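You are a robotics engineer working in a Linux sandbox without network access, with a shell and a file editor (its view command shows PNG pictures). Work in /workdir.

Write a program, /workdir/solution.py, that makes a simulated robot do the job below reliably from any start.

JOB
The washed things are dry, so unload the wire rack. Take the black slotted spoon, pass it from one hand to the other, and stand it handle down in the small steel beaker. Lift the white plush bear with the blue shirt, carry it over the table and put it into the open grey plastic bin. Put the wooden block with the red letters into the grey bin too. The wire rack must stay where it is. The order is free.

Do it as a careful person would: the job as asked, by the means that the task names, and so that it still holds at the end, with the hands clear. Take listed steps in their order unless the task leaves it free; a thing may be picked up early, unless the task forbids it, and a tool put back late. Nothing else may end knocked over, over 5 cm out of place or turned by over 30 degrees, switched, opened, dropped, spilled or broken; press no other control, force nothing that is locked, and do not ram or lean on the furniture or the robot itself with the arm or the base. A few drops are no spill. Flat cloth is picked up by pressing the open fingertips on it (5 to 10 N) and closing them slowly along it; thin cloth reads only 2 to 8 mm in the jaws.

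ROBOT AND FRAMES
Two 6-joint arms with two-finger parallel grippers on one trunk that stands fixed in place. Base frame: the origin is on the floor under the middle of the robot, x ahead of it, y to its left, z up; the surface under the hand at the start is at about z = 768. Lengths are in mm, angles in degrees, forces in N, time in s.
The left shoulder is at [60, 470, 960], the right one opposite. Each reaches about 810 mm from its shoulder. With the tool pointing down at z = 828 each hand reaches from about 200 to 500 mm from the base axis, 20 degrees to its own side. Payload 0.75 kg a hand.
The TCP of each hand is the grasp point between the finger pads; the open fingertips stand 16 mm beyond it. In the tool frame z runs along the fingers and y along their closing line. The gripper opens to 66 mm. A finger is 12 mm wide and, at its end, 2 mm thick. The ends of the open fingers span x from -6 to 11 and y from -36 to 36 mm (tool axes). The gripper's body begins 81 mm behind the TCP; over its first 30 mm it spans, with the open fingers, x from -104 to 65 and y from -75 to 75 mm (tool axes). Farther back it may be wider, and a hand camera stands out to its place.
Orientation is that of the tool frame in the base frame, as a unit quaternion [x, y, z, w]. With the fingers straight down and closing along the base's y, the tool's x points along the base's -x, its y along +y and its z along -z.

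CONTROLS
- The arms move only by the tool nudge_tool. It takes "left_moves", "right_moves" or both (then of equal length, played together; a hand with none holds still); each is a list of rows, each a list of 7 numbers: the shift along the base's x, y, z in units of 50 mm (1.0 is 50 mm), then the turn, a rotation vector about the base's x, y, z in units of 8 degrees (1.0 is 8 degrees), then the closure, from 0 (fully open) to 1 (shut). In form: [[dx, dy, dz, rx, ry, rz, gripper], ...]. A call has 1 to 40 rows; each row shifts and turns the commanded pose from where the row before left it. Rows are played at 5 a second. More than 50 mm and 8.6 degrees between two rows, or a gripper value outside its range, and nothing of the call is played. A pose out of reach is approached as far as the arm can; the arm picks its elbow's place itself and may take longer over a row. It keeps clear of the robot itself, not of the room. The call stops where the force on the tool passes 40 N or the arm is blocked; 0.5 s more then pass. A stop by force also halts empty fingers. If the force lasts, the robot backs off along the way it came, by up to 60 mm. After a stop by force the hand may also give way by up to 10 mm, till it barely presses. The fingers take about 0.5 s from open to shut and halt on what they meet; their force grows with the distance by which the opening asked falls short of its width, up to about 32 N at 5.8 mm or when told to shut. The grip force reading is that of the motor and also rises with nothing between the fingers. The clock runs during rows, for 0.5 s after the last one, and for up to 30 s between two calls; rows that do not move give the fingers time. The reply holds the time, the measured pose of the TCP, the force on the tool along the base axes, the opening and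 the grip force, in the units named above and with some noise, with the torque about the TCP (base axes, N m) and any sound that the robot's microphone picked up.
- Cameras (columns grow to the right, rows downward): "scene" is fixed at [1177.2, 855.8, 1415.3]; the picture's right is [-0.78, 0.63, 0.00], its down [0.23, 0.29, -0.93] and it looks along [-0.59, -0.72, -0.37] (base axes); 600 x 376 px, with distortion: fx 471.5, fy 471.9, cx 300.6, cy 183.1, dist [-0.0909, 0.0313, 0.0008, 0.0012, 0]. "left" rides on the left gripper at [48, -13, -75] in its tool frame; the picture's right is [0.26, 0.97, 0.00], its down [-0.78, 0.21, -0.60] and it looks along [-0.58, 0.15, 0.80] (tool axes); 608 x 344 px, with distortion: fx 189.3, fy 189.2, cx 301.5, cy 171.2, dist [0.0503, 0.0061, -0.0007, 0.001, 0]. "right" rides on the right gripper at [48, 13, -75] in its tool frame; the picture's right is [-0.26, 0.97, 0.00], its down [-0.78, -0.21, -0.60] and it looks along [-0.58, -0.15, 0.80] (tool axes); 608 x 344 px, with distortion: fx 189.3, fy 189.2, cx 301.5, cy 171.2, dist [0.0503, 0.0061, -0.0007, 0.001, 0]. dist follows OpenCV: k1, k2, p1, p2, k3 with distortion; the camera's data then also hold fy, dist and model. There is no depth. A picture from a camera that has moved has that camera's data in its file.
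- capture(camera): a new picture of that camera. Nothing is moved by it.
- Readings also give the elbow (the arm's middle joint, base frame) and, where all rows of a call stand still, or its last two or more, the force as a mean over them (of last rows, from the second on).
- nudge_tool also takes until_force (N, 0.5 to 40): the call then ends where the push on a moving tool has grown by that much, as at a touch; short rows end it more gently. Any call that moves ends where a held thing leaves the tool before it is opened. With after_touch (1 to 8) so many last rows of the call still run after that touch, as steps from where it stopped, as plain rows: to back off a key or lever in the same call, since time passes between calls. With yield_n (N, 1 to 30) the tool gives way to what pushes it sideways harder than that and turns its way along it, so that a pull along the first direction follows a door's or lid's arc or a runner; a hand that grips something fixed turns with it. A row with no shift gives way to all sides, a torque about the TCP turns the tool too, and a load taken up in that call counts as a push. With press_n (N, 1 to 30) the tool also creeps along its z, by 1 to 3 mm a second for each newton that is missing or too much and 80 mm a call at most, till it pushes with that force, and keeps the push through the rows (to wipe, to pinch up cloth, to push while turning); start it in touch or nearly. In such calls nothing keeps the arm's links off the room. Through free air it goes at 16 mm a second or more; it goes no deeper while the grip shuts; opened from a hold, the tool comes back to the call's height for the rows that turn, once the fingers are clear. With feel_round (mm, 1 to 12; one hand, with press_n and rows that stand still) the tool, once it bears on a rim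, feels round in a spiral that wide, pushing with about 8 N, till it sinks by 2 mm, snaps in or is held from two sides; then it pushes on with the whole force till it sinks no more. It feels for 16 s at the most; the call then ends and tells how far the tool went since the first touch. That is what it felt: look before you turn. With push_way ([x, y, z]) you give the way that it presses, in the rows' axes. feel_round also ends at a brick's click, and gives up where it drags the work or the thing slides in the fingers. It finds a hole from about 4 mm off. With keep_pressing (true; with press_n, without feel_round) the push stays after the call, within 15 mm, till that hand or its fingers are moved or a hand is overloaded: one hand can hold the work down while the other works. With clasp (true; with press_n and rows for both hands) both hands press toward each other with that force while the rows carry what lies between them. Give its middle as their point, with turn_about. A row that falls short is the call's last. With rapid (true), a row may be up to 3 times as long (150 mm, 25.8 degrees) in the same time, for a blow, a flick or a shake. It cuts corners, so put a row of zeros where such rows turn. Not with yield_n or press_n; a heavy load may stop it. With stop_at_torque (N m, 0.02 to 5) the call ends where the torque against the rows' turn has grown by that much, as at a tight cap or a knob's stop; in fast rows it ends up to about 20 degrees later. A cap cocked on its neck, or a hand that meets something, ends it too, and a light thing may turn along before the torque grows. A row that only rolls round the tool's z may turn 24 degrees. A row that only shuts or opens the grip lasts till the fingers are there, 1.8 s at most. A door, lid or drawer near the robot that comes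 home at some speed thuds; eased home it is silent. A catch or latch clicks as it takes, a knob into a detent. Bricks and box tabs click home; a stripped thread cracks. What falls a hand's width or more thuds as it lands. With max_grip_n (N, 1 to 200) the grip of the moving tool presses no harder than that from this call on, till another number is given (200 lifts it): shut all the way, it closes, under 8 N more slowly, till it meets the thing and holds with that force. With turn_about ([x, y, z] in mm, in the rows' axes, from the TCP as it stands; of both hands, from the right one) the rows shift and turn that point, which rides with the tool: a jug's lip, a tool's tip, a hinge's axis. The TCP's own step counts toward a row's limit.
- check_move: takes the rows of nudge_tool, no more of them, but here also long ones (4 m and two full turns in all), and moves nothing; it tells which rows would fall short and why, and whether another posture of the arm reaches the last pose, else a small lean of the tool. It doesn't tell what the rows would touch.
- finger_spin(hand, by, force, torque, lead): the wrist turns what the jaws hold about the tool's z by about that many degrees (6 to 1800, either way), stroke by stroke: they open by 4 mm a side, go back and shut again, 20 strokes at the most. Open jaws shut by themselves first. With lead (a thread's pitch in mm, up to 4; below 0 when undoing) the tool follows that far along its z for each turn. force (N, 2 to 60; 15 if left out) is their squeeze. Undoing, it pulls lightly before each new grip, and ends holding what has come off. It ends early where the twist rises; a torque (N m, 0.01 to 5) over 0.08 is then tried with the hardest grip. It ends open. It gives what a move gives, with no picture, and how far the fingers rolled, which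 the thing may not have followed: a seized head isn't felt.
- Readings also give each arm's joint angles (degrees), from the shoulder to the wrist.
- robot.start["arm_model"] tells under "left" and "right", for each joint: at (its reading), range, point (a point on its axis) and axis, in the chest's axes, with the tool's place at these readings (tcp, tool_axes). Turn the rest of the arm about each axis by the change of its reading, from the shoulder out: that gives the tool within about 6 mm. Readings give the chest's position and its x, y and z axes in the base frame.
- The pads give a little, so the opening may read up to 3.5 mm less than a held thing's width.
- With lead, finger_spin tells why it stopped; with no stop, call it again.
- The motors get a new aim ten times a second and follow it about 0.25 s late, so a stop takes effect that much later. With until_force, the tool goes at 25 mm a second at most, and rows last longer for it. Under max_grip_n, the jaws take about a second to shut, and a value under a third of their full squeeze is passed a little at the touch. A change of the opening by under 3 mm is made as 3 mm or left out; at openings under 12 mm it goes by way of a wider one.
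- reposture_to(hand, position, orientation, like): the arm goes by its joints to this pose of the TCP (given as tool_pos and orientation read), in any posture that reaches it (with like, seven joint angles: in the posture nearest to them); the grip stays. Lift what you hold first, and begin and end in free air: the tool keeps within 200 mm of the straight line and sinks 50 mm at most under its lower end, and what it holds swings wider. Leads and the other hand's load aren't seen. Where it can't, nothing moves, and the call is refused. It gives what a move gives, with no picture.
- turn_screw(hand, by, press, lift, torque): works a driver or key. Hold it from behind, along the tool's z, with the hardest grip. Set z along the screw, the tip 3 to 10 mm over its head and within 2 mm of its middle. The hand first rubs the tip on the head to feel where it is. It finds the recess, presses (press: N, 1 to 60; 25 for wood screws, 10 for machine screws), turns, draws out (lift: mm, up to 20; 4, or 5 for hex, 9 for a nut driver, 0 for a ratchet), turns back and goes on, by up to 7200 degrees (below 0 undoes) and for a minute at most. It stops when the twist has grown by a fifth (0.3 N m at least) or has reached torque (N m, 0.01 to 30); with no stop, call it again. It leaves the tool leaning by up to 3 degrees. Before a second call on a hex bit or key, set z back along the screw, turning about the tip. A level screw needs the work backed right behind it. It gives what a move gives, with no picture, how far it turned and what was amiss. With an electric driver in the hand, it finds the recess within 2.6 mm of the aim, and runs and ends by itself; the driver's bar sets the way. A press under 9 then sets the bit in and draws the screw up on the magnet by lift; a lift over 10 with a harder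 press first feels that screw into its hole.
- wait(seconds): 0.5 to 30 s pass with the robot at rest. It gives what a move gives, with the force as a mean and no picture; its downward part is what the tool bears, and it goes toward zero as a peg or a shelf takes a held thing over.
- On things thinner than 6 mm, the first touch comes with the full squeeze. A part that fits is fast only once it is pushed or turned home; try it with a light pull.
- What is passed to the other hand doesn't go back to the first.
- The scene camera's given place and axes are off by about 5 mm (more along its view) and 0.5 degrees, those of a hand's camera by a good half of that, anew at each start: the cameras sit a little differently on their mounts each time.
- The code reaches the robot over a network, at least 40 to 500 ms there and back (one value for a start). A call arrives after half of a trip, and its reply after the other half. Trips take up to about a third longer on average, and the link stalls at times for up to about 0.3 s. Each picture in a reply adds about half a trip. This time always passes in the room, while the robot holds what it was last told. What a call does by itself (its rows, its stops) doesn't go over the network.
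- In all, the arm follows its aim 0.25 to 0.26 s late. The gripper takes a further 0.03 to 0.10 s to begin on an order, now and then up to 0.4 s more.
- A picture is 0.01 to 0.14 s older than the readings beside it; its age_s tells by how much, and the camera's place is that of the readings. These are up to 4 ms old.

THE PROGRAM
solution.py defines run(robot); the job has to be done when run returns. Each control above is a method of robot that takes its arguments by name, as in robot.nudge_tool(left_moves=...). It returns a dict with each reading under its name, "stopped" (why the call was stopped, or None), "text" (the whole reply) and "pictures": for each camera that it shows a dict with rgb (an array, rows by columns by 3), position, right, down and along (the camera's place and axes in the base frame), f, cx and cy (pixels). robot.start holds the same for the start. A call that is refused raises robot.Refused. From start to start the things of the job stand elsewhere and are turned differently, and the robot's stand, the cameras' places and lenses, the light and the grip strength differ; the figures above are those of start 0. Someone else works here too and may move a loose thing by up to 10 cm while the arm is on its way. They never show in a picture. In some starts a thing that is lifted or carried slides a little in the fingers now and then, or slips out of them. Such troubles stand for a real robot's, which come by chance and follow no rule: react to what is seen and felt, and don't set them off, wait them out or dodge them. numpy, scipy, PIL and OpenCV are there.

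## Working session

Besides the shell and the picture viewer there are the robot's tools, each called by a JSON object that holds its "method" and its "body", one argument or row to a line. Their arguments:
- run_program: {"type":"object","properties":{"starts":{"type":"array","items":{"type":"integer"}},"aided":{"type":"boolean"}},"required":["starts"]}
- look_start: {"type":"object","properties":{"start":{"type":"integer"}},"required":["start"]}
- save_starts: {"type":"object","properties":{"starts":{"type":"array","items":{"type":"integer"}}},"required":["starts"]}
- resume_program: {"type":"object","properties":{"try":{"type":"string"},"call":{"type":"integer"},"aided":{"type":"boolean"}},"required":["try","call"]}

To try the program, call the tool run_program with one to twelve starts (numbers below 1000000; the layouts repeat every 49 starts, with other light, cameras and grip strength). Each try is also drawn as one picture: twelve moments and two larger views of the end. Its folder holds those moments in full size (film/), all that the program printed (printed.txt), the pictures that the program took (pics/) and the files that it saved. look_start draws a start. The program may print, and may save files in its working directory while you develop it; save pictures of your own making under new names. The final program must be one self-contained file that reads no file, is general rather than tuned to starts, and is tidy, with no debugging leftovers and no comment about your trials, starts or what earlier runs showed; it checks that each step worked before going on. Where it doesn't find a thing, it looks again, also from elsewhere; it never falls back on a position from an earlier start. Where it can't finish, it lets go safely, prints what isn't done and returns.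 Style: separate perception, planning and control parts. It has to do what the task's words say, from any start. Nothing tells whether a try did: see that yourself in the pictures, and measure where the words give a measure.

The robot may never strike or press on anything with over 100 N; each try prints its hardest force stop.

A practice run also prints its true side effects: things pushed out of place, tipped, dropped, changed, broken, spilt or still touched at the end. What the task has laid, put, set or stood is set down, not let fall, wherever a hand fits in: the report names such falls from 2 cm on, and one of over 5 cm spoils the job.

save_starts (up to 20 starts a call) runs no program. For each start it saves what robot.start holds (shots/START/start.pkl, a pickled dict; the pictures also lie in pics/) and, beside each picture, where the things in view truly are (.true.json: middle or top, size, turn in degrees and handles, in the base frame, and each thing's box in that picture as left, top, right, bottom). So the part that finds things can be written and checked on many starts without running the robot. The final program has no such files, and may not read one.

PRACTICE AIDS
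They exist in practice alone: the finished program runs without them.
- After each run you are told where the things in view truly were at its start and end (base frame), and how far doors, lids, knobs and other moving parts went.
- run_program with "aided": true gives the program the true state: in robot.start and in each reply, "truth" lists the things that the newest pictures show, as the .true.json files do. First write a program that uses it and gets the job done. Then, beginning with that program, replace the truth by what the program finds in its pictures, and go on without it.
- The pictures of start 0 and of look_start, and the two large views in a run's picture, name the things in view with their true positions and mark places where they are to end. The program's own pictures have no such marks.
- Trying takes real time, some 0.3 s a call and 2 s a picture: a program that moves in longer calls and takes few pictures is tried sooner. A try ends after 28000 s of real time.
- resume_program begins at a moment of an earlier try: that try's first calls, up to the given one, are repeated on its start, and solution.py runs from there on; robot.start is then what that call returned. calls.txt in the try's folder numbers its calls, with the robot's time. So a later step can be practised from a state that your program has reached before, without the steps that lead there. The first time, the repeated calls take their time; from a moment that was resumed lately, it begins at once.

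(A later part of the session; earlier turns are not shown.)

{"method": "run_program", "body": {
  "starts": [5,7,3,4],
  "aided": true
}}

```text
start 5: the program ran to its end; ended at 297 s after 130 calls; force stops 0; side effects: none; picture: runs/014_start5/film.png
truly, at the start (base frame, mm): slotted spoon middle [291.0, -96.0, 779.0], turned -84.0 degrees; steel beaker top [434.0, 101.0, 771.0], turned 72.0 degrees; plush toy middle [476.0, -174.0, 802.0]; grey toy bin top [318.0, -492.0, 772.0], turned -102.0 degrees; letter block middle [482.0, -35.0, 785.0], turned -90.0 degrees; steel beaker middle [434.0, 101.0, 818.0], turned 72.0 degrees; wire rack middle [422.0, -115.0, 823.0], turned -91.0 degrees
truly, at the end (base frame, mm): slotted spoon middle [419.0, 115.0, 868.0], turned 46.0 degrees; steel beaker top [434.0, 101.0, 771.0], turned 72.0 degrees; plush toy middle [331.0, -482.0, 801.0]; steel beaker middle [434.0, 101.0, 818.0], turned 72.0 degrees; wire rack middle [422.0, -115.0, 823.0], turned -91.0 degrees
truly, parts that move: latch of network plug A turns from 0 (shut) to 4 (open) degrees: -0 at the start, -0 to -0 on the way, -0 at the end
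ed pose is now the measured one
    [82] TRUTH slotted spoon [290.0, -100.0, 778.0] -> [291.0, -106.0, 778.0] 64.0 94
Trouble: the right hand has missed the spoon
  [86 214s] spot spoon c 0.79 s 0.89 v 0.89 sure [ 292.2 -124.9  779.6] err [   0.7   -0.8   -0.8 -179.1]
  [86 214s] take the spoon right cost 0.5 gap 14 [  46   45   82    6   55 -114] z [-13   6 -99]
  [89 219s] confirm spoon c 0.67 s 0.89 v 1.00 sure [ 293.9 -126.1  780.1] err [   2.5   -1.9   -0.4 -179.5]
  [92 223s] confirm spoon c 0.68 s 0.86 v 1.00 sure [ 295.4 -126.8  780.4] err [   3.9   -2.6   -0.1 -179.1]
  [93 228s] eased right [-0.1  0.  -0.2  0.2  0.1 -1. ] F [3.  2.1 5.1]
  [94 230s] took right width 10.5 [-66.5   0.   22. ]
  [96 236s] take the spoon over left cost 0.1 gap 40 [-32  67 100 -91  47  33] z [ 17 -92 -35]
  [100 245s] held spoon c 0.76 s 0.70 v 0.69 fits [402.5  17.1 975.2] err [  0.8   0.2   0.8 179.7] change [-0.5 -6.7  1.8] tip [26.8  0.1  6. ] tilt 55/57
  [104 256s] eased left [ 0.2  0.4  0.1  0.3  2.2 -1.6] F [-11.8   9.8   0.5]
  [106 259s] took left width 9.9 [18.7 16.  79.5]
  [111 263s] held spoon c 0.59 s 0.74 v 0.78 fits [ 408.2    6.6 1000.7] err [  1.9   6.6  -0.2 174.8] change [21.2  0.1  0.8] tip [ 31.4 -35.6 174.1] tilt 75/73
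  [111 263s] reach the beaker left cost 0.4 gap 40 [-50  55  68  18  66 -11] z [ 33  -3 -94]
  [113 268s] hint beaker c 0.98 s 1.00 v 1.00 sure [434.2  81.7 868. ] err [ 0.8 -1.3  0.   0. ]
  [116 273s] held spoon c 0.87 s 0.91 v 0.83 sure [ 456.4  138.5 1007.7] err [   2.3    2.7   -0.4 -105.7] change [-1.8 -2.7 -3.4] tip [ 27.1 -35.  182.1] tilt 9/9
  [117 277s] eased left [-0.2 -0.2 -0.1  1.1  0.1  0. ] F [-16.6  19.8 -13.2]
  [119 277s] hint beaker c 0.94 s 1.00 v 1.00 sure [433.8  82.  868. ] err [ 0.4 -1.   0.   0. ]
  [119 277s] held spoon c 0.93 s 0.73 v 0.76 fits [425.5  89.8 988.9] err [   2.1    1.6   -1.2 -100.8] change [ 0.  -0.4 -2.4] tip [ 25.8 -36.7 182.3] tilt 7/6
  [120 282s] eased left [-0.2 -0.2  0.4  0.2 -0.1  3.3] F [ 4.4 -4.8  6.6]
  [121 284s] eased left [-0.1  0.1 -0.2 -1.3 -0.6  2. ] F [ 1.8 -1.9  6.3]
  [122 287s] eased left [ 0.2 -0.1  0.1 -0.7 -0.1  0.9] F [ 3.8 -3.1  7.4]
  [123 287s] hint beaker c 0.94 s 0.85 v 0.97 sure [436.   81.1 868. ] err [ 2.5 -1.9  0.   0. ]
    [124] TRUTH slotted spoon [430.0, 104.0, 878.0] -> [419.0, 115.0, 868.0] 46.0 22
  [130 295s] stands spoon c 0.94 s 0.63 v 0.26 fits [425.4 104.9 864.3] err [  4.5  10.1  -0.8 179.5]
  [130 295s] overall 0.7234176
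All done.
cpu 24 s

start 7: the program ran to its end; ended at 424 s after 241 calls; force stops 0; side effects: none; picture: runs/014_start7/film.png
truly, at the start (base frame, mm): slotted spoon middle [341.0, -46.0, 779.0], turned -84.0 degrees; steel beaker top [498.0, 199.0, 771.0], turned 22.0 degrees; plush toy middle [526.0, -124.0, 802.0]; grey toy bin top [395.0, -442.0, 772.0], turned 50.0 degrees; letter block middle [532.0, 15.0, 785.0], turned -90.0 degrees; steel beaker middle [498.0, 199.0, 818.0], turned 22.0 degrees; wire rack middle [472.0, -65.0, 823.0], turned -91.0 degrees; grey toy bin middle [395.0, -442.0, 805.0], turned 50.0 degrees
truly, at the end (base frame, mm): slotted spoon middle [482.0, 212.0, 868.0], turned 56.0 degrees; steel beaker top [498.0, 199.0, 771.0], turned 22.0 degrees; plush toy middle [410.0, -441.0, 802.0]; wire rack middle [472.0, -65.0, 823.0], turned -91.0 degrees; steel beaker middle [498.0, 199.0, 818.0], turned 22.0 degrees; grey toy bin middle [395.0, -442.0, 805.0], turned 50.0 degrees
truly, parts that move: latch of network plug A turns from 0 (shut) to 4 (open) degrees: -0 at the start, -0 to -0 on the way, -0 at the end
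O [568.6  85.  782.5] err [  87.7 -114.3  -88.3 -115.7]
  [211 368s] hint spoon c 0.67 s 1.00 v 1.00 sure [593.5 355.4 782.7] err [114.2 152.5 -87.3 -58.6]
  [213 376s] spot spoon c 0.00 s 1.07 v 1.00 NO [469.  323.2 779. ] err [ -9.9 120.4 -92.  -55.4]
  [214 376s] hint spoon c 0.71 s 0.77 v 0.73 fits [386.9 100.1 782.2] err [ -92.5 -101.5  -89.6  -72.5]
    [215] TRUTH slotted spoon [482.0, 213.0, 869.0] -> [479.0, 205.0, 869.0] 25.0 21
  [216 380s] spot spoon c 0.29 s 1.07 v 1.00 NO [460.5  73.1 777.5] err [  -9.4 -118.8  -93.7   63.1]
  [217 380s] hint spoon c 0.52 s 0.78 v 0.76 fits [619.9  67.5 781.8] err [ 150.3 -124.1  -89.3   62.7]
Trouble: the spoon is not to be seen
    [218] TRUTH slotted spoon [479.0, 205.0, 869.0] -> [482.0, 212.0, 868.0] 56.0 22
  [219 388s] spot spoon c 0.38 s 0.80 v 0.74 NO [477.9  48.1 779.9] err [   1.6 -146.1  -89.5  120.8]
  [220 388s] hint spoon c 0.57 s 0.80 v 0.73 fits [468.3 -94.8 776.7] err [  -4.5 -293.3  -93.3   33.1]
  [222 393s] spot spoon c 0.29 s 1.01 v 0.91 NO [ 463.  -180.7  779.9] err [  -9.8 -379.   -90.    35.9]
  [223 393s] hint spoon c 0.35 s 1.02 v 1.00 NO [560.5 -87.5 773.1] err [  83.8 -282.1  -97.2  124.4]
  [225 397s] spot spoon c 0.26 s 1.07 v 1.00 NO [446.7 123.6 776.6] err [ -33.8  -77.3  -92.  -111.9]
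  [226 397s] hint spoon c 0.40 s 0.94 v 1.00 NO [561.6 -47.7 775.3] err [  84.4 -250.2  -94.6  -59. ]
  [228 402s] spot spoon c 0.31 s 1.07 v 1.00 NO [555.7 -44.2 776.8] err [  83.1 -242.5  -92.9   35.2]
  [229 402s] hint spoon c 0.52 s 0.99 v 1.00 fits [ 369.8 -115.1  776.5] err [-109.  -317.2  -93.   -83. ]
  [231 407s] spot spoon c 0.00 s 0.52 v 0.50 NO [689.2  78.  779. ] err [ 216.5 -120.4  -91.    33.6]
  [232 407s] hint spoon c 0.71 s 0.82 v 1.00 sure [ 622.3 -248.4  776.1] err [ 145.4 -450.7  -94.   -54.1]
  [234 412s] spot spoon c 0.33 s 1.07 v 1.00 NO [ 536.6 -191.5  779.1] err [  63.9 -389.9  -90.8   33.3]
  [235 412s] hint spoon c 0.60 s 0.87 v 1.00 fits [671.  110.3 781. ] err [197.8 -88.  -89.8  36.6]
  [237 418s] spot spoon c 0.30 s 1.07 v 1.00 NO [467.9 223.9 779.3] err [-11.5  28.7 -90.4 163.7]
  [238 418s] hint spoon c 0.77 s 0.68 v 1.00 sure [400.8 -44.2 780. ] err [ -74.8 -238.4  -89.   108.1]
  [240 423s] spot spoon c 0.17 s 1.00 v 1.00 NO [375.3 -40.  776.5] err [-105.6 -238.1  -93.2 -147.6]
  [241 423s] hint spoon c 0.51 s 1.01 v 1.00 fits [ 370.1 -115.4  776.5] err [-108.6 -317.5  -92.9  -83.1]
Trouble: the spoon is not to be seen
Not done: spoon into the beaker
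cpu 94 s

start 3: the program ran to its end; ended at 244 s after 137 calls; force stops 0; side effects: none; picture: runs/014_start3/film.png
truly, at the start (base frame, mm): slotted spoon middle [291.0, -96.0, 779.0], turned -84.0 degrees; steel beaker top [407.0, 124.0, 771.0], turned -42.0 degrees; plush toy middle [476.0, -174.0, 802.0]; grey toy bin top [526.0, -456.0, 772.0], turned -115.0 degrees; letter block middle [482.0, -35.0, 785.0], turned -90.0 degrees; steel beaker middle [407.0, 124.0, 818.0], turned -42.0 degrees; wire rack middle [422.0, -115.0, 823.0], turned -91.0 degrees; grey toy bin middle [526.0, -456.0, 805.0], turned -115.0 degrees
truly, at the end (base frame, mm): slotted spoon middle [389.0, 135.0, 868.0], turned 59.0 degrees; steel beaker top [407.0, 124.0, 771.0], turned -42.0 degrees; plush toy middle [513.0, -436.0, 801.0]; letter block middle [502.0, -541.0, 789.0], turned 154.0 degrees; steel beaker middle [407.0, 124.0, 818.0], turned -42.0 degrees; wire rack middle [422.0, -115.0, 823.0], turned -91.0 degrees
truly, parts that move: latch of network plug A turns from 0 (shut) to 4 (open) degrees: -0 at the start, -0 to -0 on the way, -0 at the end
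 F [-0.9 -3.3 18.9]
  [89 165s] spot block c 0.77 s 0.88 v 1.00 sure [ 505.5 -544.6  784.1] err [ 5.6  0.8 -4.9  0.7]
  [92 174s] spot spoon c 0.68 s 0.91 v 1.00 sure [ 292.5 -101.9  781.7] err [5.6 0.8 0.2 0.2]
  [92 174s] spot beaker c 0.99 s 1.00 v 1.00 sure [394.6 118.4 868. ] err [-1.7  0.1  0.   0. ]
  [92 174s] take the spoon right cost 0.0 gap 21 [  51   39   70    7   62 -138] z [-14  -2 -99]
  [95 180s] confirm spoon c 0.55 s 1.07 v 1.00 fits [ 290.4 -102.9  781.3] err [ 3.6 -0.2 -0.2  0.5]
  [97 182s] confirm spoon c 0.54 s 1.02 v 1.00 fits [ 289.  -102.2  780.9] err [ 2.2  0.5 -0.7  0.3]
  [98 185s] eased right [-0.2 -0.3 -0.2  1.4  0.4 -0.3] F [3.1 4.3 5.6]
  [99 187s] took right width 10.1 [-52.3   0.   22.3]
  [101 193s] take the spoon over left cost 0.1 gap 40 [-31  66  98 -96  46  32] z [ 17 -92 -35]
  [105 202s] held spoon c 0.72 s 0.66 v 0.62 fits [408.    9.7 949.7] err [ 1.6  1.8 -2.9 -1.1] change [-2.1 -3.8  2.2] tip [44.2 -0.3  0.9] tilt 58/60
  [109 211s] eased left [ 0.   0.2 -0.1  0.6  0.9 -0.1] F [-10.1   8.8   2. ]
  [111 213s] took left width 2.2 [17.1 16.  79.9]
  [116 217s] held spoon c 0.88 s 0.73 v 0.70 fits [407.6   8.8 950.3] err [ 0.3  1.8 -4.5  1.6] change [ 3.  -0.6  5.1] tip [ 32.8  27.3 178.2] tilt 60/60
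  [116 217s] reach the beaker left cost 0.3 gap 40 [-42  62  79 -11  60   4] z [ 11 -26 -96]
  [118 221s] hint beaker c 1.00 s 1.00 v 1.00 sure [393.8 117.7 868. ] err [-2.6 -0.5  0.   0. ]
  [122 226s] held spoon c 0.94 s 0.89 v 0.83 sure [ 422.7  167.5 1013.9] err [ 1.8  5.9 -3.2 97.8] change [-0.9 -5.  -0.6] tip [ 20.2  29.5 182.9] tilt 11/10
  [124 230s] eased left [ 0.4 -0.   0.2 -0.  -1.6  0. ] F [-14.   11.1 -10.2]
  [126 230s] hint beaker c 0.93 s 1.00 v 1.00 sure [394.9 116.  868. ] err [-1.4 -2.2  0.   0. ]
  [126 230s] held spoon c 0.92 s 0.70 v 0.74 fits [385.4 125.9 990. ] err [ 2.3  5.5 -3.  93.5] change [0.1 0.  0.1] tip [ 19.9  29.6 182.6] tilt 6/5
  [127 233s] eased left [ 0.2 -0.2 -0.2 -0.5  0.3  2.4] F [ 0.4 -2.8  6.1]
  [128 236s] eased left [-0.4  0.1  0.2  0.5  0.2  1.3] F [ 1.9 -2.2  5.4]
  [129 238s] eased left [-0.1 -0.2 -0.   0.8  1.6  1.1] F [ 2.2 -0.7  6.5]
  [130 238s] hint beaker c 0.91 s 1.00 v 1.00 sure [394.9 115.8 868. ] err [-1.4 -2.5  0.   0. ]
    [131] TRUTH slotted spoon [402.0, 124.0, 880.0] -> [389.0, 135.0, 868.0] 59.0 22
  [137 244s] stands spoon c 0.89 s 1.00 v 0.36 fits [375.5 123.8 869.6] err [  -5.4   -3.7    4.7 -179.3]
  [137 244s] overall 0.8969753
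All done.
cpu 24 s

start 4: the program ran to its end; ended at 240 s after 123 calls; force stops 0; side effects: none; picture: runs/014_start4/film.png
truly, at the start (base frame, mm): slotted spoon middle [291.0, -96.0, 779.0], turned -84.0 degrees; steel beaker top [490.0, 145.0, 771.0], turned -70.0 degrees; plush toy middle [476.0, -174.0, 802.0]; grey toy bin top [489.0, -546.0, 772.0], turned 91.0 degrees; letter block middle [482.0, -35.0, 785.0], turned -90.0 degrees; steel beaker middle [490.0, 145.0, 818.0], turned -70.0 degrees; wire rack middle [422.0, -115.0, 823.0], turned -91.0 degrees; grey toy bin middle [489.0, -546.0, 805.0], turned 91.0 degrees
truly, at the end (base frame, mm): slotted spoon middle [484.0, 163.0, 874.0], turned -177.0 degrees; steel beaker top [490.0, 145.0, 771.0], turned -70.0 degrees; plush toy middle [490.0, -533.0, 801.0]; steel beaker middle [490.0, 145.0, 818.0], turned -70.0 degrees; wire rack middle [422.0, -115.0, 823.0], turned -91.0 degrees; network plug A middle [761.0, 293.0, 774.0], turned 110.0 degrees
truly, parts that move: latch of network plug A turns from 0 (shut) to 4 (open) degrees: -0 at the start, -0 to -0 on the way, -0 at the end
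 -2.6 -0.4 -0.7] F [-8.6  3.5  7.4]
    [62] TRUTH letter block [508.0, -634.0, 792.0] -> [508.0, -635.0, 789.0] 180.0 0
  [66 145s] spot block c 0.48 s 0.88 v 1.00 sure [ 507.8 -650.1  784.7] err [ 2.6 -2.1 -4.3 -0.6]
  [69 156s] spot spoon c 0.73 s 0.89 v 1.00 sure [ 298.  -107.6  783.7] err [3.9 0.3 2.1 0.4]
  [69 156s] take the spoon right cost 0.0 gap 15 [  51   42   76    3   57 -137] z [   0    0 -100]
  [71 160s] confirm spoon c 0.55 s 1.05 v 1.00 fits [ 298.  -107.6  783.4] err [ 3.9  0.4  1.7 -0. ]
  [75 165s] confirm spoon c 0.67 s 0.89 v 1.00 sure [ 297.3 -107.6  783.5] err [ 3.2  0.4  1.8 -0.2]
  [82 175s] eased right [-0.2  0.2  0.1 -0.4 -0.2 -0.7] F [-6.2 -6.8 -4.6]
  [83 177s] took right width 9.9 [-53.1   0.   17.3]
  [84 181s] take the spoon over left cost 0.1 gap 40 [-27  58  85 -81  62  21] z [ -7 -93 -35]
  [88 192s] held spoon c 0.76 s 0.67 v 0.66 fits [408.1  18.7 960.2] err [ 1.4  1.6 -2.6 -2.9] change [-0.2 -2.2  2.3] tip [43.1  1.4  8. ] tilt 62/62
  [94 203s] eased left [-0.2  0.  -0.  -0.2 -0.2 -0.6] F [-14.    7.8   1.2]
  [96 206s] took left width 2.4 [17.3 16.  78. ]
  [101 210s] held spoon c 0.83 s 0.80 v 0.73 fits [407.3  19.1 962.3] err [-0.4  2.9 -1.7  2.8] change [ 1.9 -0.9  3.5] tip [ 33.6  28.  173.9] tilt 63/64
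  [101 210s] reach the beaker left cost 0.4 gap 40 [-36  53  65  -1  62 -45] z [ 24 -18 -95]
  [103 213s] hint beaker c 0.65 s 1.00 v 0.96 sure [489.5 130.6 868. ] err [-1.  -1.5  0.   0. ]
  [107 218s] held spoon c 0.92 s 0.66 v 0.77 fits [ 476.3  197.8 1011.4] err [-0.9  3.9 -0.8 57.3] change [ 0.1 -0.6 -0. ] tip [ 33.2  28.  175.4] tilt 7/6
  [109 223s] eased left [ 0.1 -0.1 -0.   0.3 -1.4 -0.8] F [-18.9  13.6 -11.3]
  [111 223s] hint beaker c 0.99 s 1.00 v 0.94 sure [491.1 132.2 868. ] err [0.5 0.1 0.  0. ]
  [111 223s] held spoon c 0.87 s 0.70 v 0.78 fits [481.4 137.8 988. ] err [ 0.5  4.9 -1.1 64. ] change [-0.7 -0.4  0.2] tip [ 31.1  29.9 176.2] tilt 6/6
  [112 226s] eased left [ 0.   0.5  0.1 -0.8 -2.7 -1.7] F [ 7.8 -6.   6.2]
  [113 229s] eased left [-0.2 -0.1  0.1  1.   1.   2.4] F [ 5.9 -5.   5.3]
  [115 232s] eased left [ 0.2 -0.1  0.1 -0.2  2.  -1.8] F [-12.3  10.4  -1. ]
  [116 232s] hint beaker c 0.95 s 1.00 v 0.94 sure [491.6 130.6 868. ] err [ 1.1 -1.5  0.   0. ]
    [117] TRUTH slotted spoon [486.0, 148.0, 876.0] -> [484.0, 163.0, 874.0] -177.0 14
  [123 238s] stands spoon c 0.92 s 0.92 v 0.29 fits [485.2 150.2 871.2] err [ 0.6  3.2  0.5 -4.1]
  [123 238s] overall 0.7261113
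All done.
cpu 23 s
```

```bash
cd /workdir; ls runs | tail -5; cut -c1-175 runs/014_start5/printed.txt | sed -n 1,62p
```

```text
013_start2
014_start3
014_start4
014_start5
014_start7
  [8 12s] hint bear c 0.82 s 1.00 v 1.00 sure [ 470.2 -191.4  805.8] err [-2.2  1.   3.8  4.2]
  [8 12s] hint block c 0.14 s 1.00 v 1.00 NO [480.8 -52.2 783.5] err [ 0.9  1.3 -1.5  2.7]
  [10 20s] spot block c 0.18 s 0.88 v 1.00 NO [480.7 -53.1 785. ] err [ 0.8  0.4 -0.   0.3]
  [11 20s] hint block c 0.17 s 0.88 v 1.00 NO [480.  -52.5 783.6] err [ 0.1  1.  -1.4  1.6]
  [13 27s] spot block c 0.36 s 0.92 v 1.00 sure [480.  -52.8 785.1] err [0.  0.7 0.1 0.7]
  [13 27s] hint spoon c 0.83 s 0.70 v 0.69 fits [ 295.  -111.6  777.8] err [ 3.1  0.3 -3.8  0.3]
  [13 27s] hint bin c 0.67 s 0.76 v 0.96 sure [ 314.4 -512.2  843. ] 
  [15 39s] spot bin c 0.65 s 0.53 v 0.89 sure [ 312.9 -515.7  843. ] err [ 2.  -7.   0.   0.4]
  [15 39s] hint beaker c 0.97 s 1.00 v 1.00 sure [433.   84.4 868. ] err [-0.4  1.4  0.   0. ]
  [17 43s] spot beaker c 0.86 s 1.00 v 1.00 sure [432.1  85.6 868. ] err [-1.3  2.6  0.   0. ]
  [20 50s] spot bear c 0.85 s 1.00 v 0.98 sure [ 474.1 -194.1  808.3] err [ 1.6 -1.7  6.3 -3.2]
  [20 50s] take the bear right cost 0.5 gap 14 [ 36  45  82  -1  37 -19] z [ 22  18 -96]
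  [23 56s] confirm bear c 0.66 s 0.93 v 0.94 sure [ 473.9 -193.6  809. ] err [ 1.5 -1.1  7.  -4. ]
  [27 61s] confirm bear c 0.68 s 0.82 v 0.84 sure [ 472.5 -194.4  809. ] err [ 0.1 -1.9  7.  -4.8]
    [28] TRUTH plush toy [476.0, -174.0, 802.0] -> [477.0, -171.0, 800.0] None None
  [29 67s] eased right [-0.1 -0.1 -0.3  0.3 -0.3 -0.2] F [-11.4  -9.4   3.3]
  [30 70s] took right width 12.6 [5.6 0.  0.5]
  [32 76s] set the bear down right cost 0.4 gap 20 [ -8  71 127  11  35 -99] z [  3  14 -99]
  [38 89s] hint bin c 0.49 s 0.47 v 1.00 fits [ 313.3 -513.5  843. ] err [ 2.4 -4.9  0.   2.2]
  [40 98s] eased right [ 0.1 -0.7 -0.3  2.4 -0.6 -2.1] F [ 1.8 -1.8 12. ]
    [41] TRUTH plush toy [334.0, -486.0, 797.0] -> [334.0, -483.0, 801.0] None None
    [42] TRUTH plush toy [334.0, -483.0, 801.0] -> [331.0, -482.0, 801.0] None None
  [45 106s] spot bear c 0.73 s 1.00 v 0.96 sure [ 328.5 -501.8  807.1] err [ 4.4 -3.   6.1 -6.4]
  [48 119s] spot block c 0.36 s 0.85 v 1.00 sure [480.4 -52.4 784.7] err [ 0.5  1.1 -0.3  0.4]
  [48 119s] take the block right cost 0.9 gap 13 [  46   25   47    1   55 -137] z [ 14  21 -97]
  [50 125s] confirm block c 0.35 s 0.83 v 1.00 sure [480.4 -52.4 784.5] err [ 0.5  1.1 -0.5  1.8]
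  [53 129s] confirm block c 0.66 s 0.79 v 1.00 sure [480.2 -52.1 783.2] err [ 0.3  1.4 -1.8  1. ]
  [54 134s] eased right [ 0.2 -0.1  0.2 -1.2 -0.4  1.1] F [-15.9 -17.6   4.1]
  [55 135s] took right width 34.2 [ 2.5  0.  10.7]
  [57 141s] set the block down right cost 0.4 gap 16 [ -23   71  128   -3   33 -101] z [   0    0 -100]
  [63 156s] hint bin c 0.87 s 0.38 v 0.54 fits [ 311.  -513.7  843. ] err [ 0.  -5.   0.   1.1]
  [65 164s] eased right [-0.3 -0.5 -0.2 -1.3  0.5 -2.7] F [ 1.9 -1.5  8.9]
  [70 173s] spot block c 0.48 s 0.88 v 1.00 sure [ 294.9 -603.3  785. ] err [ 2.9 -5.9 -4.   0. ]
  [73 185s] spot spoon c 0.75 s 0.89 v 1.00 sure [ 294.3 -112.2  782.2] err [ 2.8 -0.   0.2 -0.2]
  [73 185s] take the spoon right cost 0.0 gap 19 [  54   42   75   -3   57 -132] z [   0    0 -100]
  [76 192s] confirm spoon c 0.58 s 0.91 v 1.00 fits [ 295.6 -111.8  782.5] err [ 4.   0.5  0.6 -0.9]
  [79 196s] confirm spoon c 0.59 s 0.91 v 1.00 fits [ 296.  -112.2  782.8] err [ 4.4 -0.   0.9 -0.2]
  [80 200s] eased right [ 0.4 -0.1 -0.3  0.6  0.4  1.2] F [0.3 1.6 5.5]
    [81] TRUTH slotted spoon [291.0, -96.0, 779.0] -> [290.0, -100.0, 778.0] 72.0 94
    [81] stopped: stopped in row 2 (right hand): the held thing left the tool; the commanded pose is now the measured one
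    [82] TRUTH slotted spoon [290.0, -100.0, 778.0] -> [291.0, -106.0, 778.0] 64.0 94
Trouble: the right hand has missed the spoon
  [86 214s] spot spoon c 0.79 s 0.89 v 0.89 sure [ 292.2 -124.9  779.6] err [   0.7   -0.8   -0.8 -179.1]
  [86 214s] take the spoon right cost 0.5 gap 14 [  46   45   82    6   55 -114] z [-13   6 -99]
  [89 219s] confirm spoon c 0.67 s 0.89 v 1.00 sure [ 293.9 -126.1  780.1] err [   2.5   -1.9   -0.4 -179.5]
  [92 223s] confirm spoon c 0.68 s 0.86 v 1.00 sure [ 295.4 -126.8  780.4] err [   3.9   -2.6   -0.1 -179.1]
  [93 228s] eased right [-0.1  0.  -0.2  0.2  0.1 -1. ] F [3.  2.1 5.1]
  [94 230s] took right width 10.5 [-66.5   0.   22. ]
  [96 236s] take the spoon over left cost 0.1 gap 40 [-32  67 100 -91  47  33] z [ 17 -92 -35]
  [100 245s] held spoon c 0.76 s 0.70 v 0.69 fits [402.5  17.1 975.2] err [  0.8   0.2   0.8 179.7] change [-0.5 -6.7  1.8] tip [26.8  0.1  6. ] tilt 55/57
  [104 256s] eased left [ 0.2  0.4  0.1  0.3  2.2 -1.6] F [-11.8   9.8   0.5]
  [106 259s] took left width 9.9 [18.7 16.  79.5]
  [111 263s] held spoon c 0.59 s 0.74 v 0.78 fits [ 408.2    6.6 1000.7] err [  1.9   6.6  -0.2 174.8] change [21.2  0.1  0.8] tip [ 31.4 -35.6 174.1] tilt 75/73
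  [111 263s] reach the beaker left cost 0.4 gap 40 [-50  55  68  18  66 -11] z [ 33  -3 -94]
  [113 268s] hint beaker c 0.98 s 1.00 v 1.00 sure [434.2  81.7 868. ] err [ 0.8 -1.3  0.   0. ]
  [116 273s] held spoon c 0.87 s 0.91 v 0.83 sure [ 456.4  138.5 1007.7] err [   2.3    2.7   -0.4 -105.7] change [-1.8 -2.7 -3.4] tip [ 27.1 -35.  182.1] tilt 9/9
  [117 277s] eased left [-0.2 -0.2 -0.1  1.1  0.1  0. ] F [-16.6  19.8 -13.2]
  [119 277s] hint beaker c 0.94 s 1.00 v 1.00 sure [433.8  82.  868. ] err [ 0.4 -1.   0.   0. ]
  [119 277s] held spoon c 0.93 s 0.73 v 0.76 fits [425.5  89.8 988.9] err [   2.1    1.6   -1.2 -100.8] change [ 0.  -0.4 -2.4] tip [ 25.8 -36.7 182.3] tilt 7/6
  [120 282s] eased left [-0.2 -0.2  0.4  0.2 -0.1  3.3] F [ 4.4 -4.8  6.6]
  [121 284s] eased left [-0.1  0.1 -0.2 -1.3 -0.6  2. ] F [ 1.8 -1.9  6.3]
  [122 287s] eased left [ 0.2 -0.1  0.1 -0.7 -0.1  0.9] F [ 3.8 -3.1  7.4]
```

```bash
cd /workdir; grep -n "Trouble\|TRUTH\|took\|stands\|overall\|stopped" runs/014_start7/printed.txt | cut -c1-170 | head -40; echo; grep -n "Trouble\|TRUTH\|took\|stopped\|text" runs/014_start3/printed.txt runs/014_start4/printed.txt | cut -c16-200
```

```text
23:    [39] TRUTH plush toy [526.0, -124.0, 802.0] -> [529.0, -119.0, 800.0] None None
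25:  [41 65s] took right width 10.1 [6.2 1.2 1.3]
37:    [73] stopped: stopped in row 7 (right hand): the force on the tool changed by as much as was asked; the commanded pose now lies on the row's line, as far along as 
39:    [74] TRUTH letter block [532.0, 15.0, 785.0] -> [529.0, 15.0, 789.0] -81.0 18
40:  [74 120s] took right width 32.9 [ 3.4  0.  10. ]
43:    [85] stopped: stopped in row 7 (right hand): the force on the tool changed by as much as was asked; the commanded pose now lies on the row's line, as far along as 
52:  [101 172s] took right width 9.8 [-51.9   0.   20. ]
57:  [113 197s] took left width 2.2 [15.7 16.  78.2]
69:    [133] TRUTH slotted spoon [490.0, 199.0, 876.0] -> [478.0, 206.0, 869.0] 74.0 22
70:  [139 226s] stands spoon c 0.79 s 1.00 v 0.40 fits [465.8 189.1 868. ] err [ -9.9  -1.8   1.9 169.9]
71:  [139 226s] overall 0.48654425
72:  [144 229s] stands spoon c 0.82 s 1.00 v 0.38 fits [470.4 197.6 866.1] err [ -5.2   6.8  -0.  166.1]
73:  [144 229s] overall 0.47725433
74:  [149 234s] stands spoon c 0.79 s 1.00 v 0.38 fits [471.6 199.5 867.2] err [ -4.1   8.5   1.1 170.9]
75:  [149 234s] overall 0.36498234
76:Trouble: the spoon doesn't stand in the beaker
93:Trouble: the spoon is not to be seen
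100:    [186] TRUTH slotted spoon [478.0, 206.0, 869.0] -> [482.0, 213.0, 869.0] 25.0 21
106:Trouble: the left hand has no room or reach to take the spoon
121:    [215] TRUTH slotted spoon [482.0, 213.0, 869.0] -> [479.0, 205.0, 869.0] 25.0 21
124:Trouble: the spoon is not to be seen
125:    [218] TRUTH slotted spoon [479.0, 205.0, 869.0] -> [482.0, 212.0, 868.0] 56.0 22
142:Trouble: the spoon is not to be seen

/printed.txt:13:    [25] TRUTH plush toy [476.0, -174.0, 802.0] -> [476.0, -171.0, 800.0] None None
/printed.txt:15:    [27] TRUTH plush toy [477.0, -171.0, 800.0] -> [480.0, -172.0, 802.0] None None
/printed.txt:16:  [27 54s] took right width 13.2 [4.8 0.3 0.9]
/printed.txt:20:    [39] TRUTH plush toy [519.0, -436.0, 799.0] -> [514.0, -436.0, 801.0] None None
/printed.txt:27:    [56] TRUTH letter block [484.0, -35.0, 785.0] -> [487.0, -38.0, 785.0] -93.0 0
/printed.txt:28:Trouble: the right hand has missed the block
/printed.txt:33:    [66] stopped: stopped in row 3 (right hand): the force on the tool changed by as much as was asked; the commanded pose now lies on the row's line, as far along as t
/printed.txt:35:    [69] TRUTH letter block [487.0, -38.0, 785.0] -> [487.0, -34.0, 787.0] -92.0 8
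/printed.txt:36:  [69 128s] took right width 33.6 [ 0.6  0.  11.7]
/printed.txt:39:    [80] stopped: stopped in row 8 (right hand): the force on the tool changed by as much as was asked; the commanded pose now lies on the row's line, as far along as t
/printed.txt:48:  [99 187s] took right width 10.1 [-52.3   0.   22.3]
/printed.txt:52:  [111 213s] took left width 2.2 [17.1 16.  79.9]
/printed.txt:64:    [131] TRUTH slotted spoon [402.0, 124.0, 880.0] -> [389.0, 135.0, 868.0] 59.0 22
/printed.txt:15:  [23 53s] took right width 10.5 [ 4.6  0.2 -1. ]
/printed.txt:19:    [35] TRUTH plush toy [501.0, -536.0, 800.0] -> [498.0, -534.0, 802.0] None None
/printed.txt:20:    [36] TRUTH plush toy [498.0, -534.0, 802.0] -> [491.0, -533.0, 802.0] None None
/printed.txt:26:    [47] stopped: stopped in row 3 (right hand): the force on the tool changed by as much as was asked; the commanded pose now lies on the row's line, as far along as t
/printed.txt:28:    [50] TRUTH letter block [482.0, -35.0, 785.0] -> [483.0, -32.0, 786.0] -91.0 3
/printed.txt:29:  [50 111s] took right width 35.0 [1.5 0.  9.5]
/printed.txt:33:    [62] TRUTH letter block [508.0, -634.0, 792.0] -> [508.0, -635.0, 789.0] 180.0 0
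/printed.txt:40:  [83 177s] took right width 9.9 [-53.1   0.   17.3]
/printed.txt:44:  [96 206s] took left width 2.4 [17.3 16.  78. ]
/printed.txt:56:    [117] TRUTH slotted spoon [486.0, 148.0, 876.0] -> [484.0, 163.0, 874.0] -177.0 14
```

```bash
cd /workdir && ls src dev runs && wc -l src/* && cat dev/build.sh dev/logwrap.py dev/ed.py
```

```text
dev:
__pycache__
ba.py
bear.npy
build.sh
carve.py
core.py
ds.py
ed.py
ex2.py
ex3.py
explore_head.py
fake.py
fits.pkl
geo.py
kfit.py
kin.py
lag.py
lg.py
logwrap.py
mkset.py
mont.py
rackfit.py
set0.pkl
sheet.py
show.py
spoon.npy
t_find.py
t_held.py
t_rack.py
t_sp.py
t_st.py
tab.py
tips.py
vote.npy
vote.py

runs:
004_start0
005_start1
005_start9
006_start36
007_start0
008_start0
008_start1
009_start2
010_start2
011_start2
012_start2
013_start2
014_start3
014_start4
014_start5
014_start7

src:
00_head.py
10_geometry.py
15_shapes.py
20_view.py
25_things.py
30_plan.py
40_control.py
50_job.py
   21 src/00_head.py
  114 src/10_geometry.py
   57 src/15_shapes.py
  342 src/20_view.py
  291 src/25_things.py
  198 src/30_plan.py
  178 src/40_control.py
  383 src/50_job.py
 1584 total
#!/bin/bash
# build.sh [extra files...] : joins src/*.py (and extras) into solution.py; with no extras the DEBUG lines are dropped
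cd /workdir
if [ $# -eq 0 ]; then cat src/[0-9]*.py | grep -v '^ *DEBUG(' > solution.py; else cat src/[0-9]*.py "$@" > solution.py; fi
(cat src/[0-9]*.py; echo; echo 'def DEBUG(*a): pass') > dev/core.py


# ---- development only: record the run
import pickle as _pickle, time as _time
np.set_printoptions(precision=1, suppress=True, linewidth=200)
VIEWS = []; EVENTS = []; _G = {}
_NAMES = {'beaker':'steel beaker','bin':'grey toy bin','block':'letter block','spoon':'slotted spoon','bear':'plush toy'}
def _truth(rep):
    for t in rep.get('truth') or []:
        if 'centre' in t and t['name'] in list(_NAMES.values()) + ['wire rack']:
            T = _G['T']; old = T.get(t['name'])
            b = _G.get('body'); heldn = [_NAMES[h.thing.name] for h in b.hands.values() if h.thing] if b else []
            if old and np.abs(np.array(t['centre']) - old['centre']).max() > 2.5 and t['name'] not in heldn:
                print('    [%d] TRUTH %s' % (len(_G['rec'].log) - 1, t['name']), old['centre'], '->', t['centre'], t.get('yaw'), t.get('tilt'))
            T[t['name']] = t; _G['T0'].setdefault(t['name'], t)
def _true_pose(th):
    T = _G['T']; n = _NAMES[th.name]
    if n not in T or 'W' not in _G: return None
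    t = T[n]; c = np.array(t['centre']); W = _G['W']
    if th is BEAR:
        k = np.array(t['corners']); ax = unit(flat(k[:2].mean(0) - k[2:].mean(0))); return W @ Pose(c + ax * 0, turn([0, 0, yaw_of(ax)]))
    if th is SPOON: return W @ Pose(c, turn([0, 0, t['yaw'] - 90]))
    if th is not BLOCK: c[2] = TABLE + th.rest
    return W @ Pose(c, turn([0, 0, t['yaw']]))
def DEBUG(what, *a):
    if 'rec' not in _G: return
    n = len(_G['rec'].log) - 1; b = _G['body']; tt = [r[2]['t'] for r in _G['rec'].log if 't' in r[2]][-1]
    if 'W' not in _G and b.rack is not None and 'wire rack' in _G['T0']:
        t = _G['T0']['wire rack']; _G['W'] = b.rack @ Pose(at_height(t['centre'], TABLE), turn([0, 0, t['yaw'] + 90])).inv()
    head = '  [%d %.0fs] %s' % (n, tt, what)
    if what == 'look' and isinstance(a[0], Body): a[0].look(a[1]); return
    if what in ('hint', 'spot', 'confirm', 'held', 'stands'):
        th, seen = a[:2]; pose = a[2] @ seen.pose if len(a) > 2 else seen.pose; t = _true_pose(th); e = ''
        if t is not None:
            dy = yaw_of(pose.R[:, 0]) - yaw_of(t.R[:, 0]); dy = (dy + th.period / 2) % th.period - th.period / 2 if th.period else 0
            e = 'err %s' % np.r_[(pose.apply([4, 0, -2]) if th is SPOON else pose.p) - t.p, dy]
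        if what == 'held': e += ' change %s tip %s tilt %.0f/%s' % (seen.pose.minus(a[3].held)[:3], seen.pose.apply(SPOON.end), tilt_of(pose.R[:, 0]), _G['T'].get('slotted spoon', {}).get('tilt'))
        print(head, th.name, 'c %.2f s %.2f v %.2f' % (seen.contrast, seen.shown, seen.in_view), 'sure' if seen.sure else 'fits' if seen.fits else 'NO', pose.p, e)
        EVENTS.append(dict(what=what, n=n, thing=th.name, pose=(pose.p, pose.R), view=len(VIEWS) - 1, true=None if t is None else (t.p, t.R)))
    elif what == 'eased': print(head, a[0].side, a[0].pose.minus(a[1]), 'F', np.array([r[2] for r in _G['rec'].log if 't' in r[2]][-1][a[0].side + '_wrist_force']))
    elif what == 'took': print(head, a[0].side, 'width', a[0].width, a[0].held.p)
    elif isinstance(a[0], Planner):
        pl, cost, path, bulk, ob = a
        if what not in ('look', 'rise') or cost > 3:
            print(head, pl.side, 'cost %.1f gap %.0f' % (cost, min(bulk.gap(p, ob) for p in path)), pl.calibration.joints(pl.side, path[-1]).round().astype(int), 'z', (path[-1].R[:, 2] * 100).round().astype(int))
    else: print(head, *a)
class _Rec:
    def __init__(s, r):
        s._r = r; s.start = r.start; s.Refused = r.Refused; s.log = [('start', {}, dict(r.start))]
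    def __getattr__(s, name):
        def call(**kw):
            rep = getattr(s._r, name)(**kw); s.log.append((name, kw, dict(rep))); _truth(rep); _snap(len(s.log) - 1)
            if rep.get('stopped'): print('    [%d] stopped:' % (len(s.log) - 1), rep['stopped'][:150])
            for l in rep.get('text', '').split('\n'):
                if ':' in l and l.split(':')[0].split('_')[0].split()[0] not in ('t', 'left', 'right', 'chest', 'stops', 'stopped') or (':' not in l and l not in ('taken', '')):
                    print('    [%d] text:' % (len(s.log) - 1), l[:200])
            return rep
        return call
_look = Body.look
def _look2(self, side, *a, **k):
    _G['body'] = self
    v = _look(self, side, *a, **k)
    VIEWS.append(dict(n=len(self.robot.log) - 1, side=side, pose=(v.pose.p, v.pose.R), fitted=getattr(v, 'fitted', None), rack=(self.rack.p, self.rack.R) if self.rack is not None else None,
                      hands={h: (x.pose.p, x.pose.R, x.width) for h, x in self.hands.items()}, clear=np.packbits(v.clear > .5)))
    return v
Body.look = _look2
STATES = {}; RESUME = None
def _snap(n):
    j = _G.get('job')
    if not j or j.body.rack is None: return
    b = j.body; P = lambda p: None if p is None else (p.p, p.R)
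    STATES[n] = dict(state=b.calibration.state, cov=b.calibration.covariance, rack=P(b.rack), scene=P(b.scene_pose), places={t.name: P(p) for t, p in b.places.items()},
                     hands={s: (P(h.aim), h.opening, h.thing and h.thing.name, P(h.held)) for s, h in b.hands.items()}, passed=j.passed)
def run(robot):
    rec = _Rec(robot); _G.clear(); _G.update(rec=rec, T={}, T0={}); VIEWS.clear(); EVENTS.clear(); STATES.clear(); t0 = _time.process_time()
    try:
        if RESUME:
            log, _, _, states = _pickle.load(open('/workdir/runs/%s/log.pkl' % RESUME[0], 'rb')); s = states[RESUME[1]]
            now = rec.start; rec.start = log[0][2]; rec.log[0] = ('start', {}, {**rec.start, **{k: v for k, v in now.items() if k != 'pictures'}})
            for entry in log[:RESUME[1] + 1]:
                for t in entry[2].get('truth') or []: _G['T'][t['name']] = t; _G['T0'].setdefault(t['name'], t)
            job = _G['job'] = Job(rec); b = _G['body'] = job.body; P = lambda p: None if p is None else Pose(*p); TH = {t.name: t for t in (BEAKER, BIN, BLOCK, BEAR, SPOON)}
            b.note(now if 'left_width' in now else [e[2] for e in log[:RESUME[1] + 1] if 'left_width' in e[2]][-1])
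            b.calibration.adopt(s['state']); b.calibration.covariance = s['cov']; b.rack, b.scene_pose = P(s['rack']), P(s['scene']); job.passed = s['passed']
            b.places.update({TH[n]: P(p) for n, p in s['places'].items()})
            for side, (aim, opening, thing, held) in s['hands'].items():
                h = b.hands[side]; h.aim, h.opening, h.thing, h.held = P(aim), opening, TH.get(thing), P(held)
            RESUME[2](job)
        else:
            _truth(robot.start); job = _G['job'] = Job(rec); job.do()
    finally:
        _pickle.dump((rec.log, VIEWS, EVENTS, STATES), open('log.pkl', 'wb'))
        print('cpu %.0f s' % (_time.process_time() - t0))
T='/workdir/src/25_things.py'; P='/workdir/src/30_plan.py'; J='/workdir/src/50_job.py'; V='/workdir/src/20_view.py'; C='/workdir/src/40_control.py'; H='/workdir/src/00_head.py'; G='/workdir/src/10_geometry.py'; S='/workdir/src/15_shapes.py'
def sub(path, old, new):
    s=open(path).read(); assert s.count(old)==1,(path,old,s.count(old)); open(path,'w').write(s.replace(old,new))
def cut(path, first, after, new):
    s=open(path).read(); assert s.count(first)==1,(first,s.count(first)); a=s.index(first); b=s.index(after,a); open(path,'w').write(s[:a]+new+s[b:])
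```

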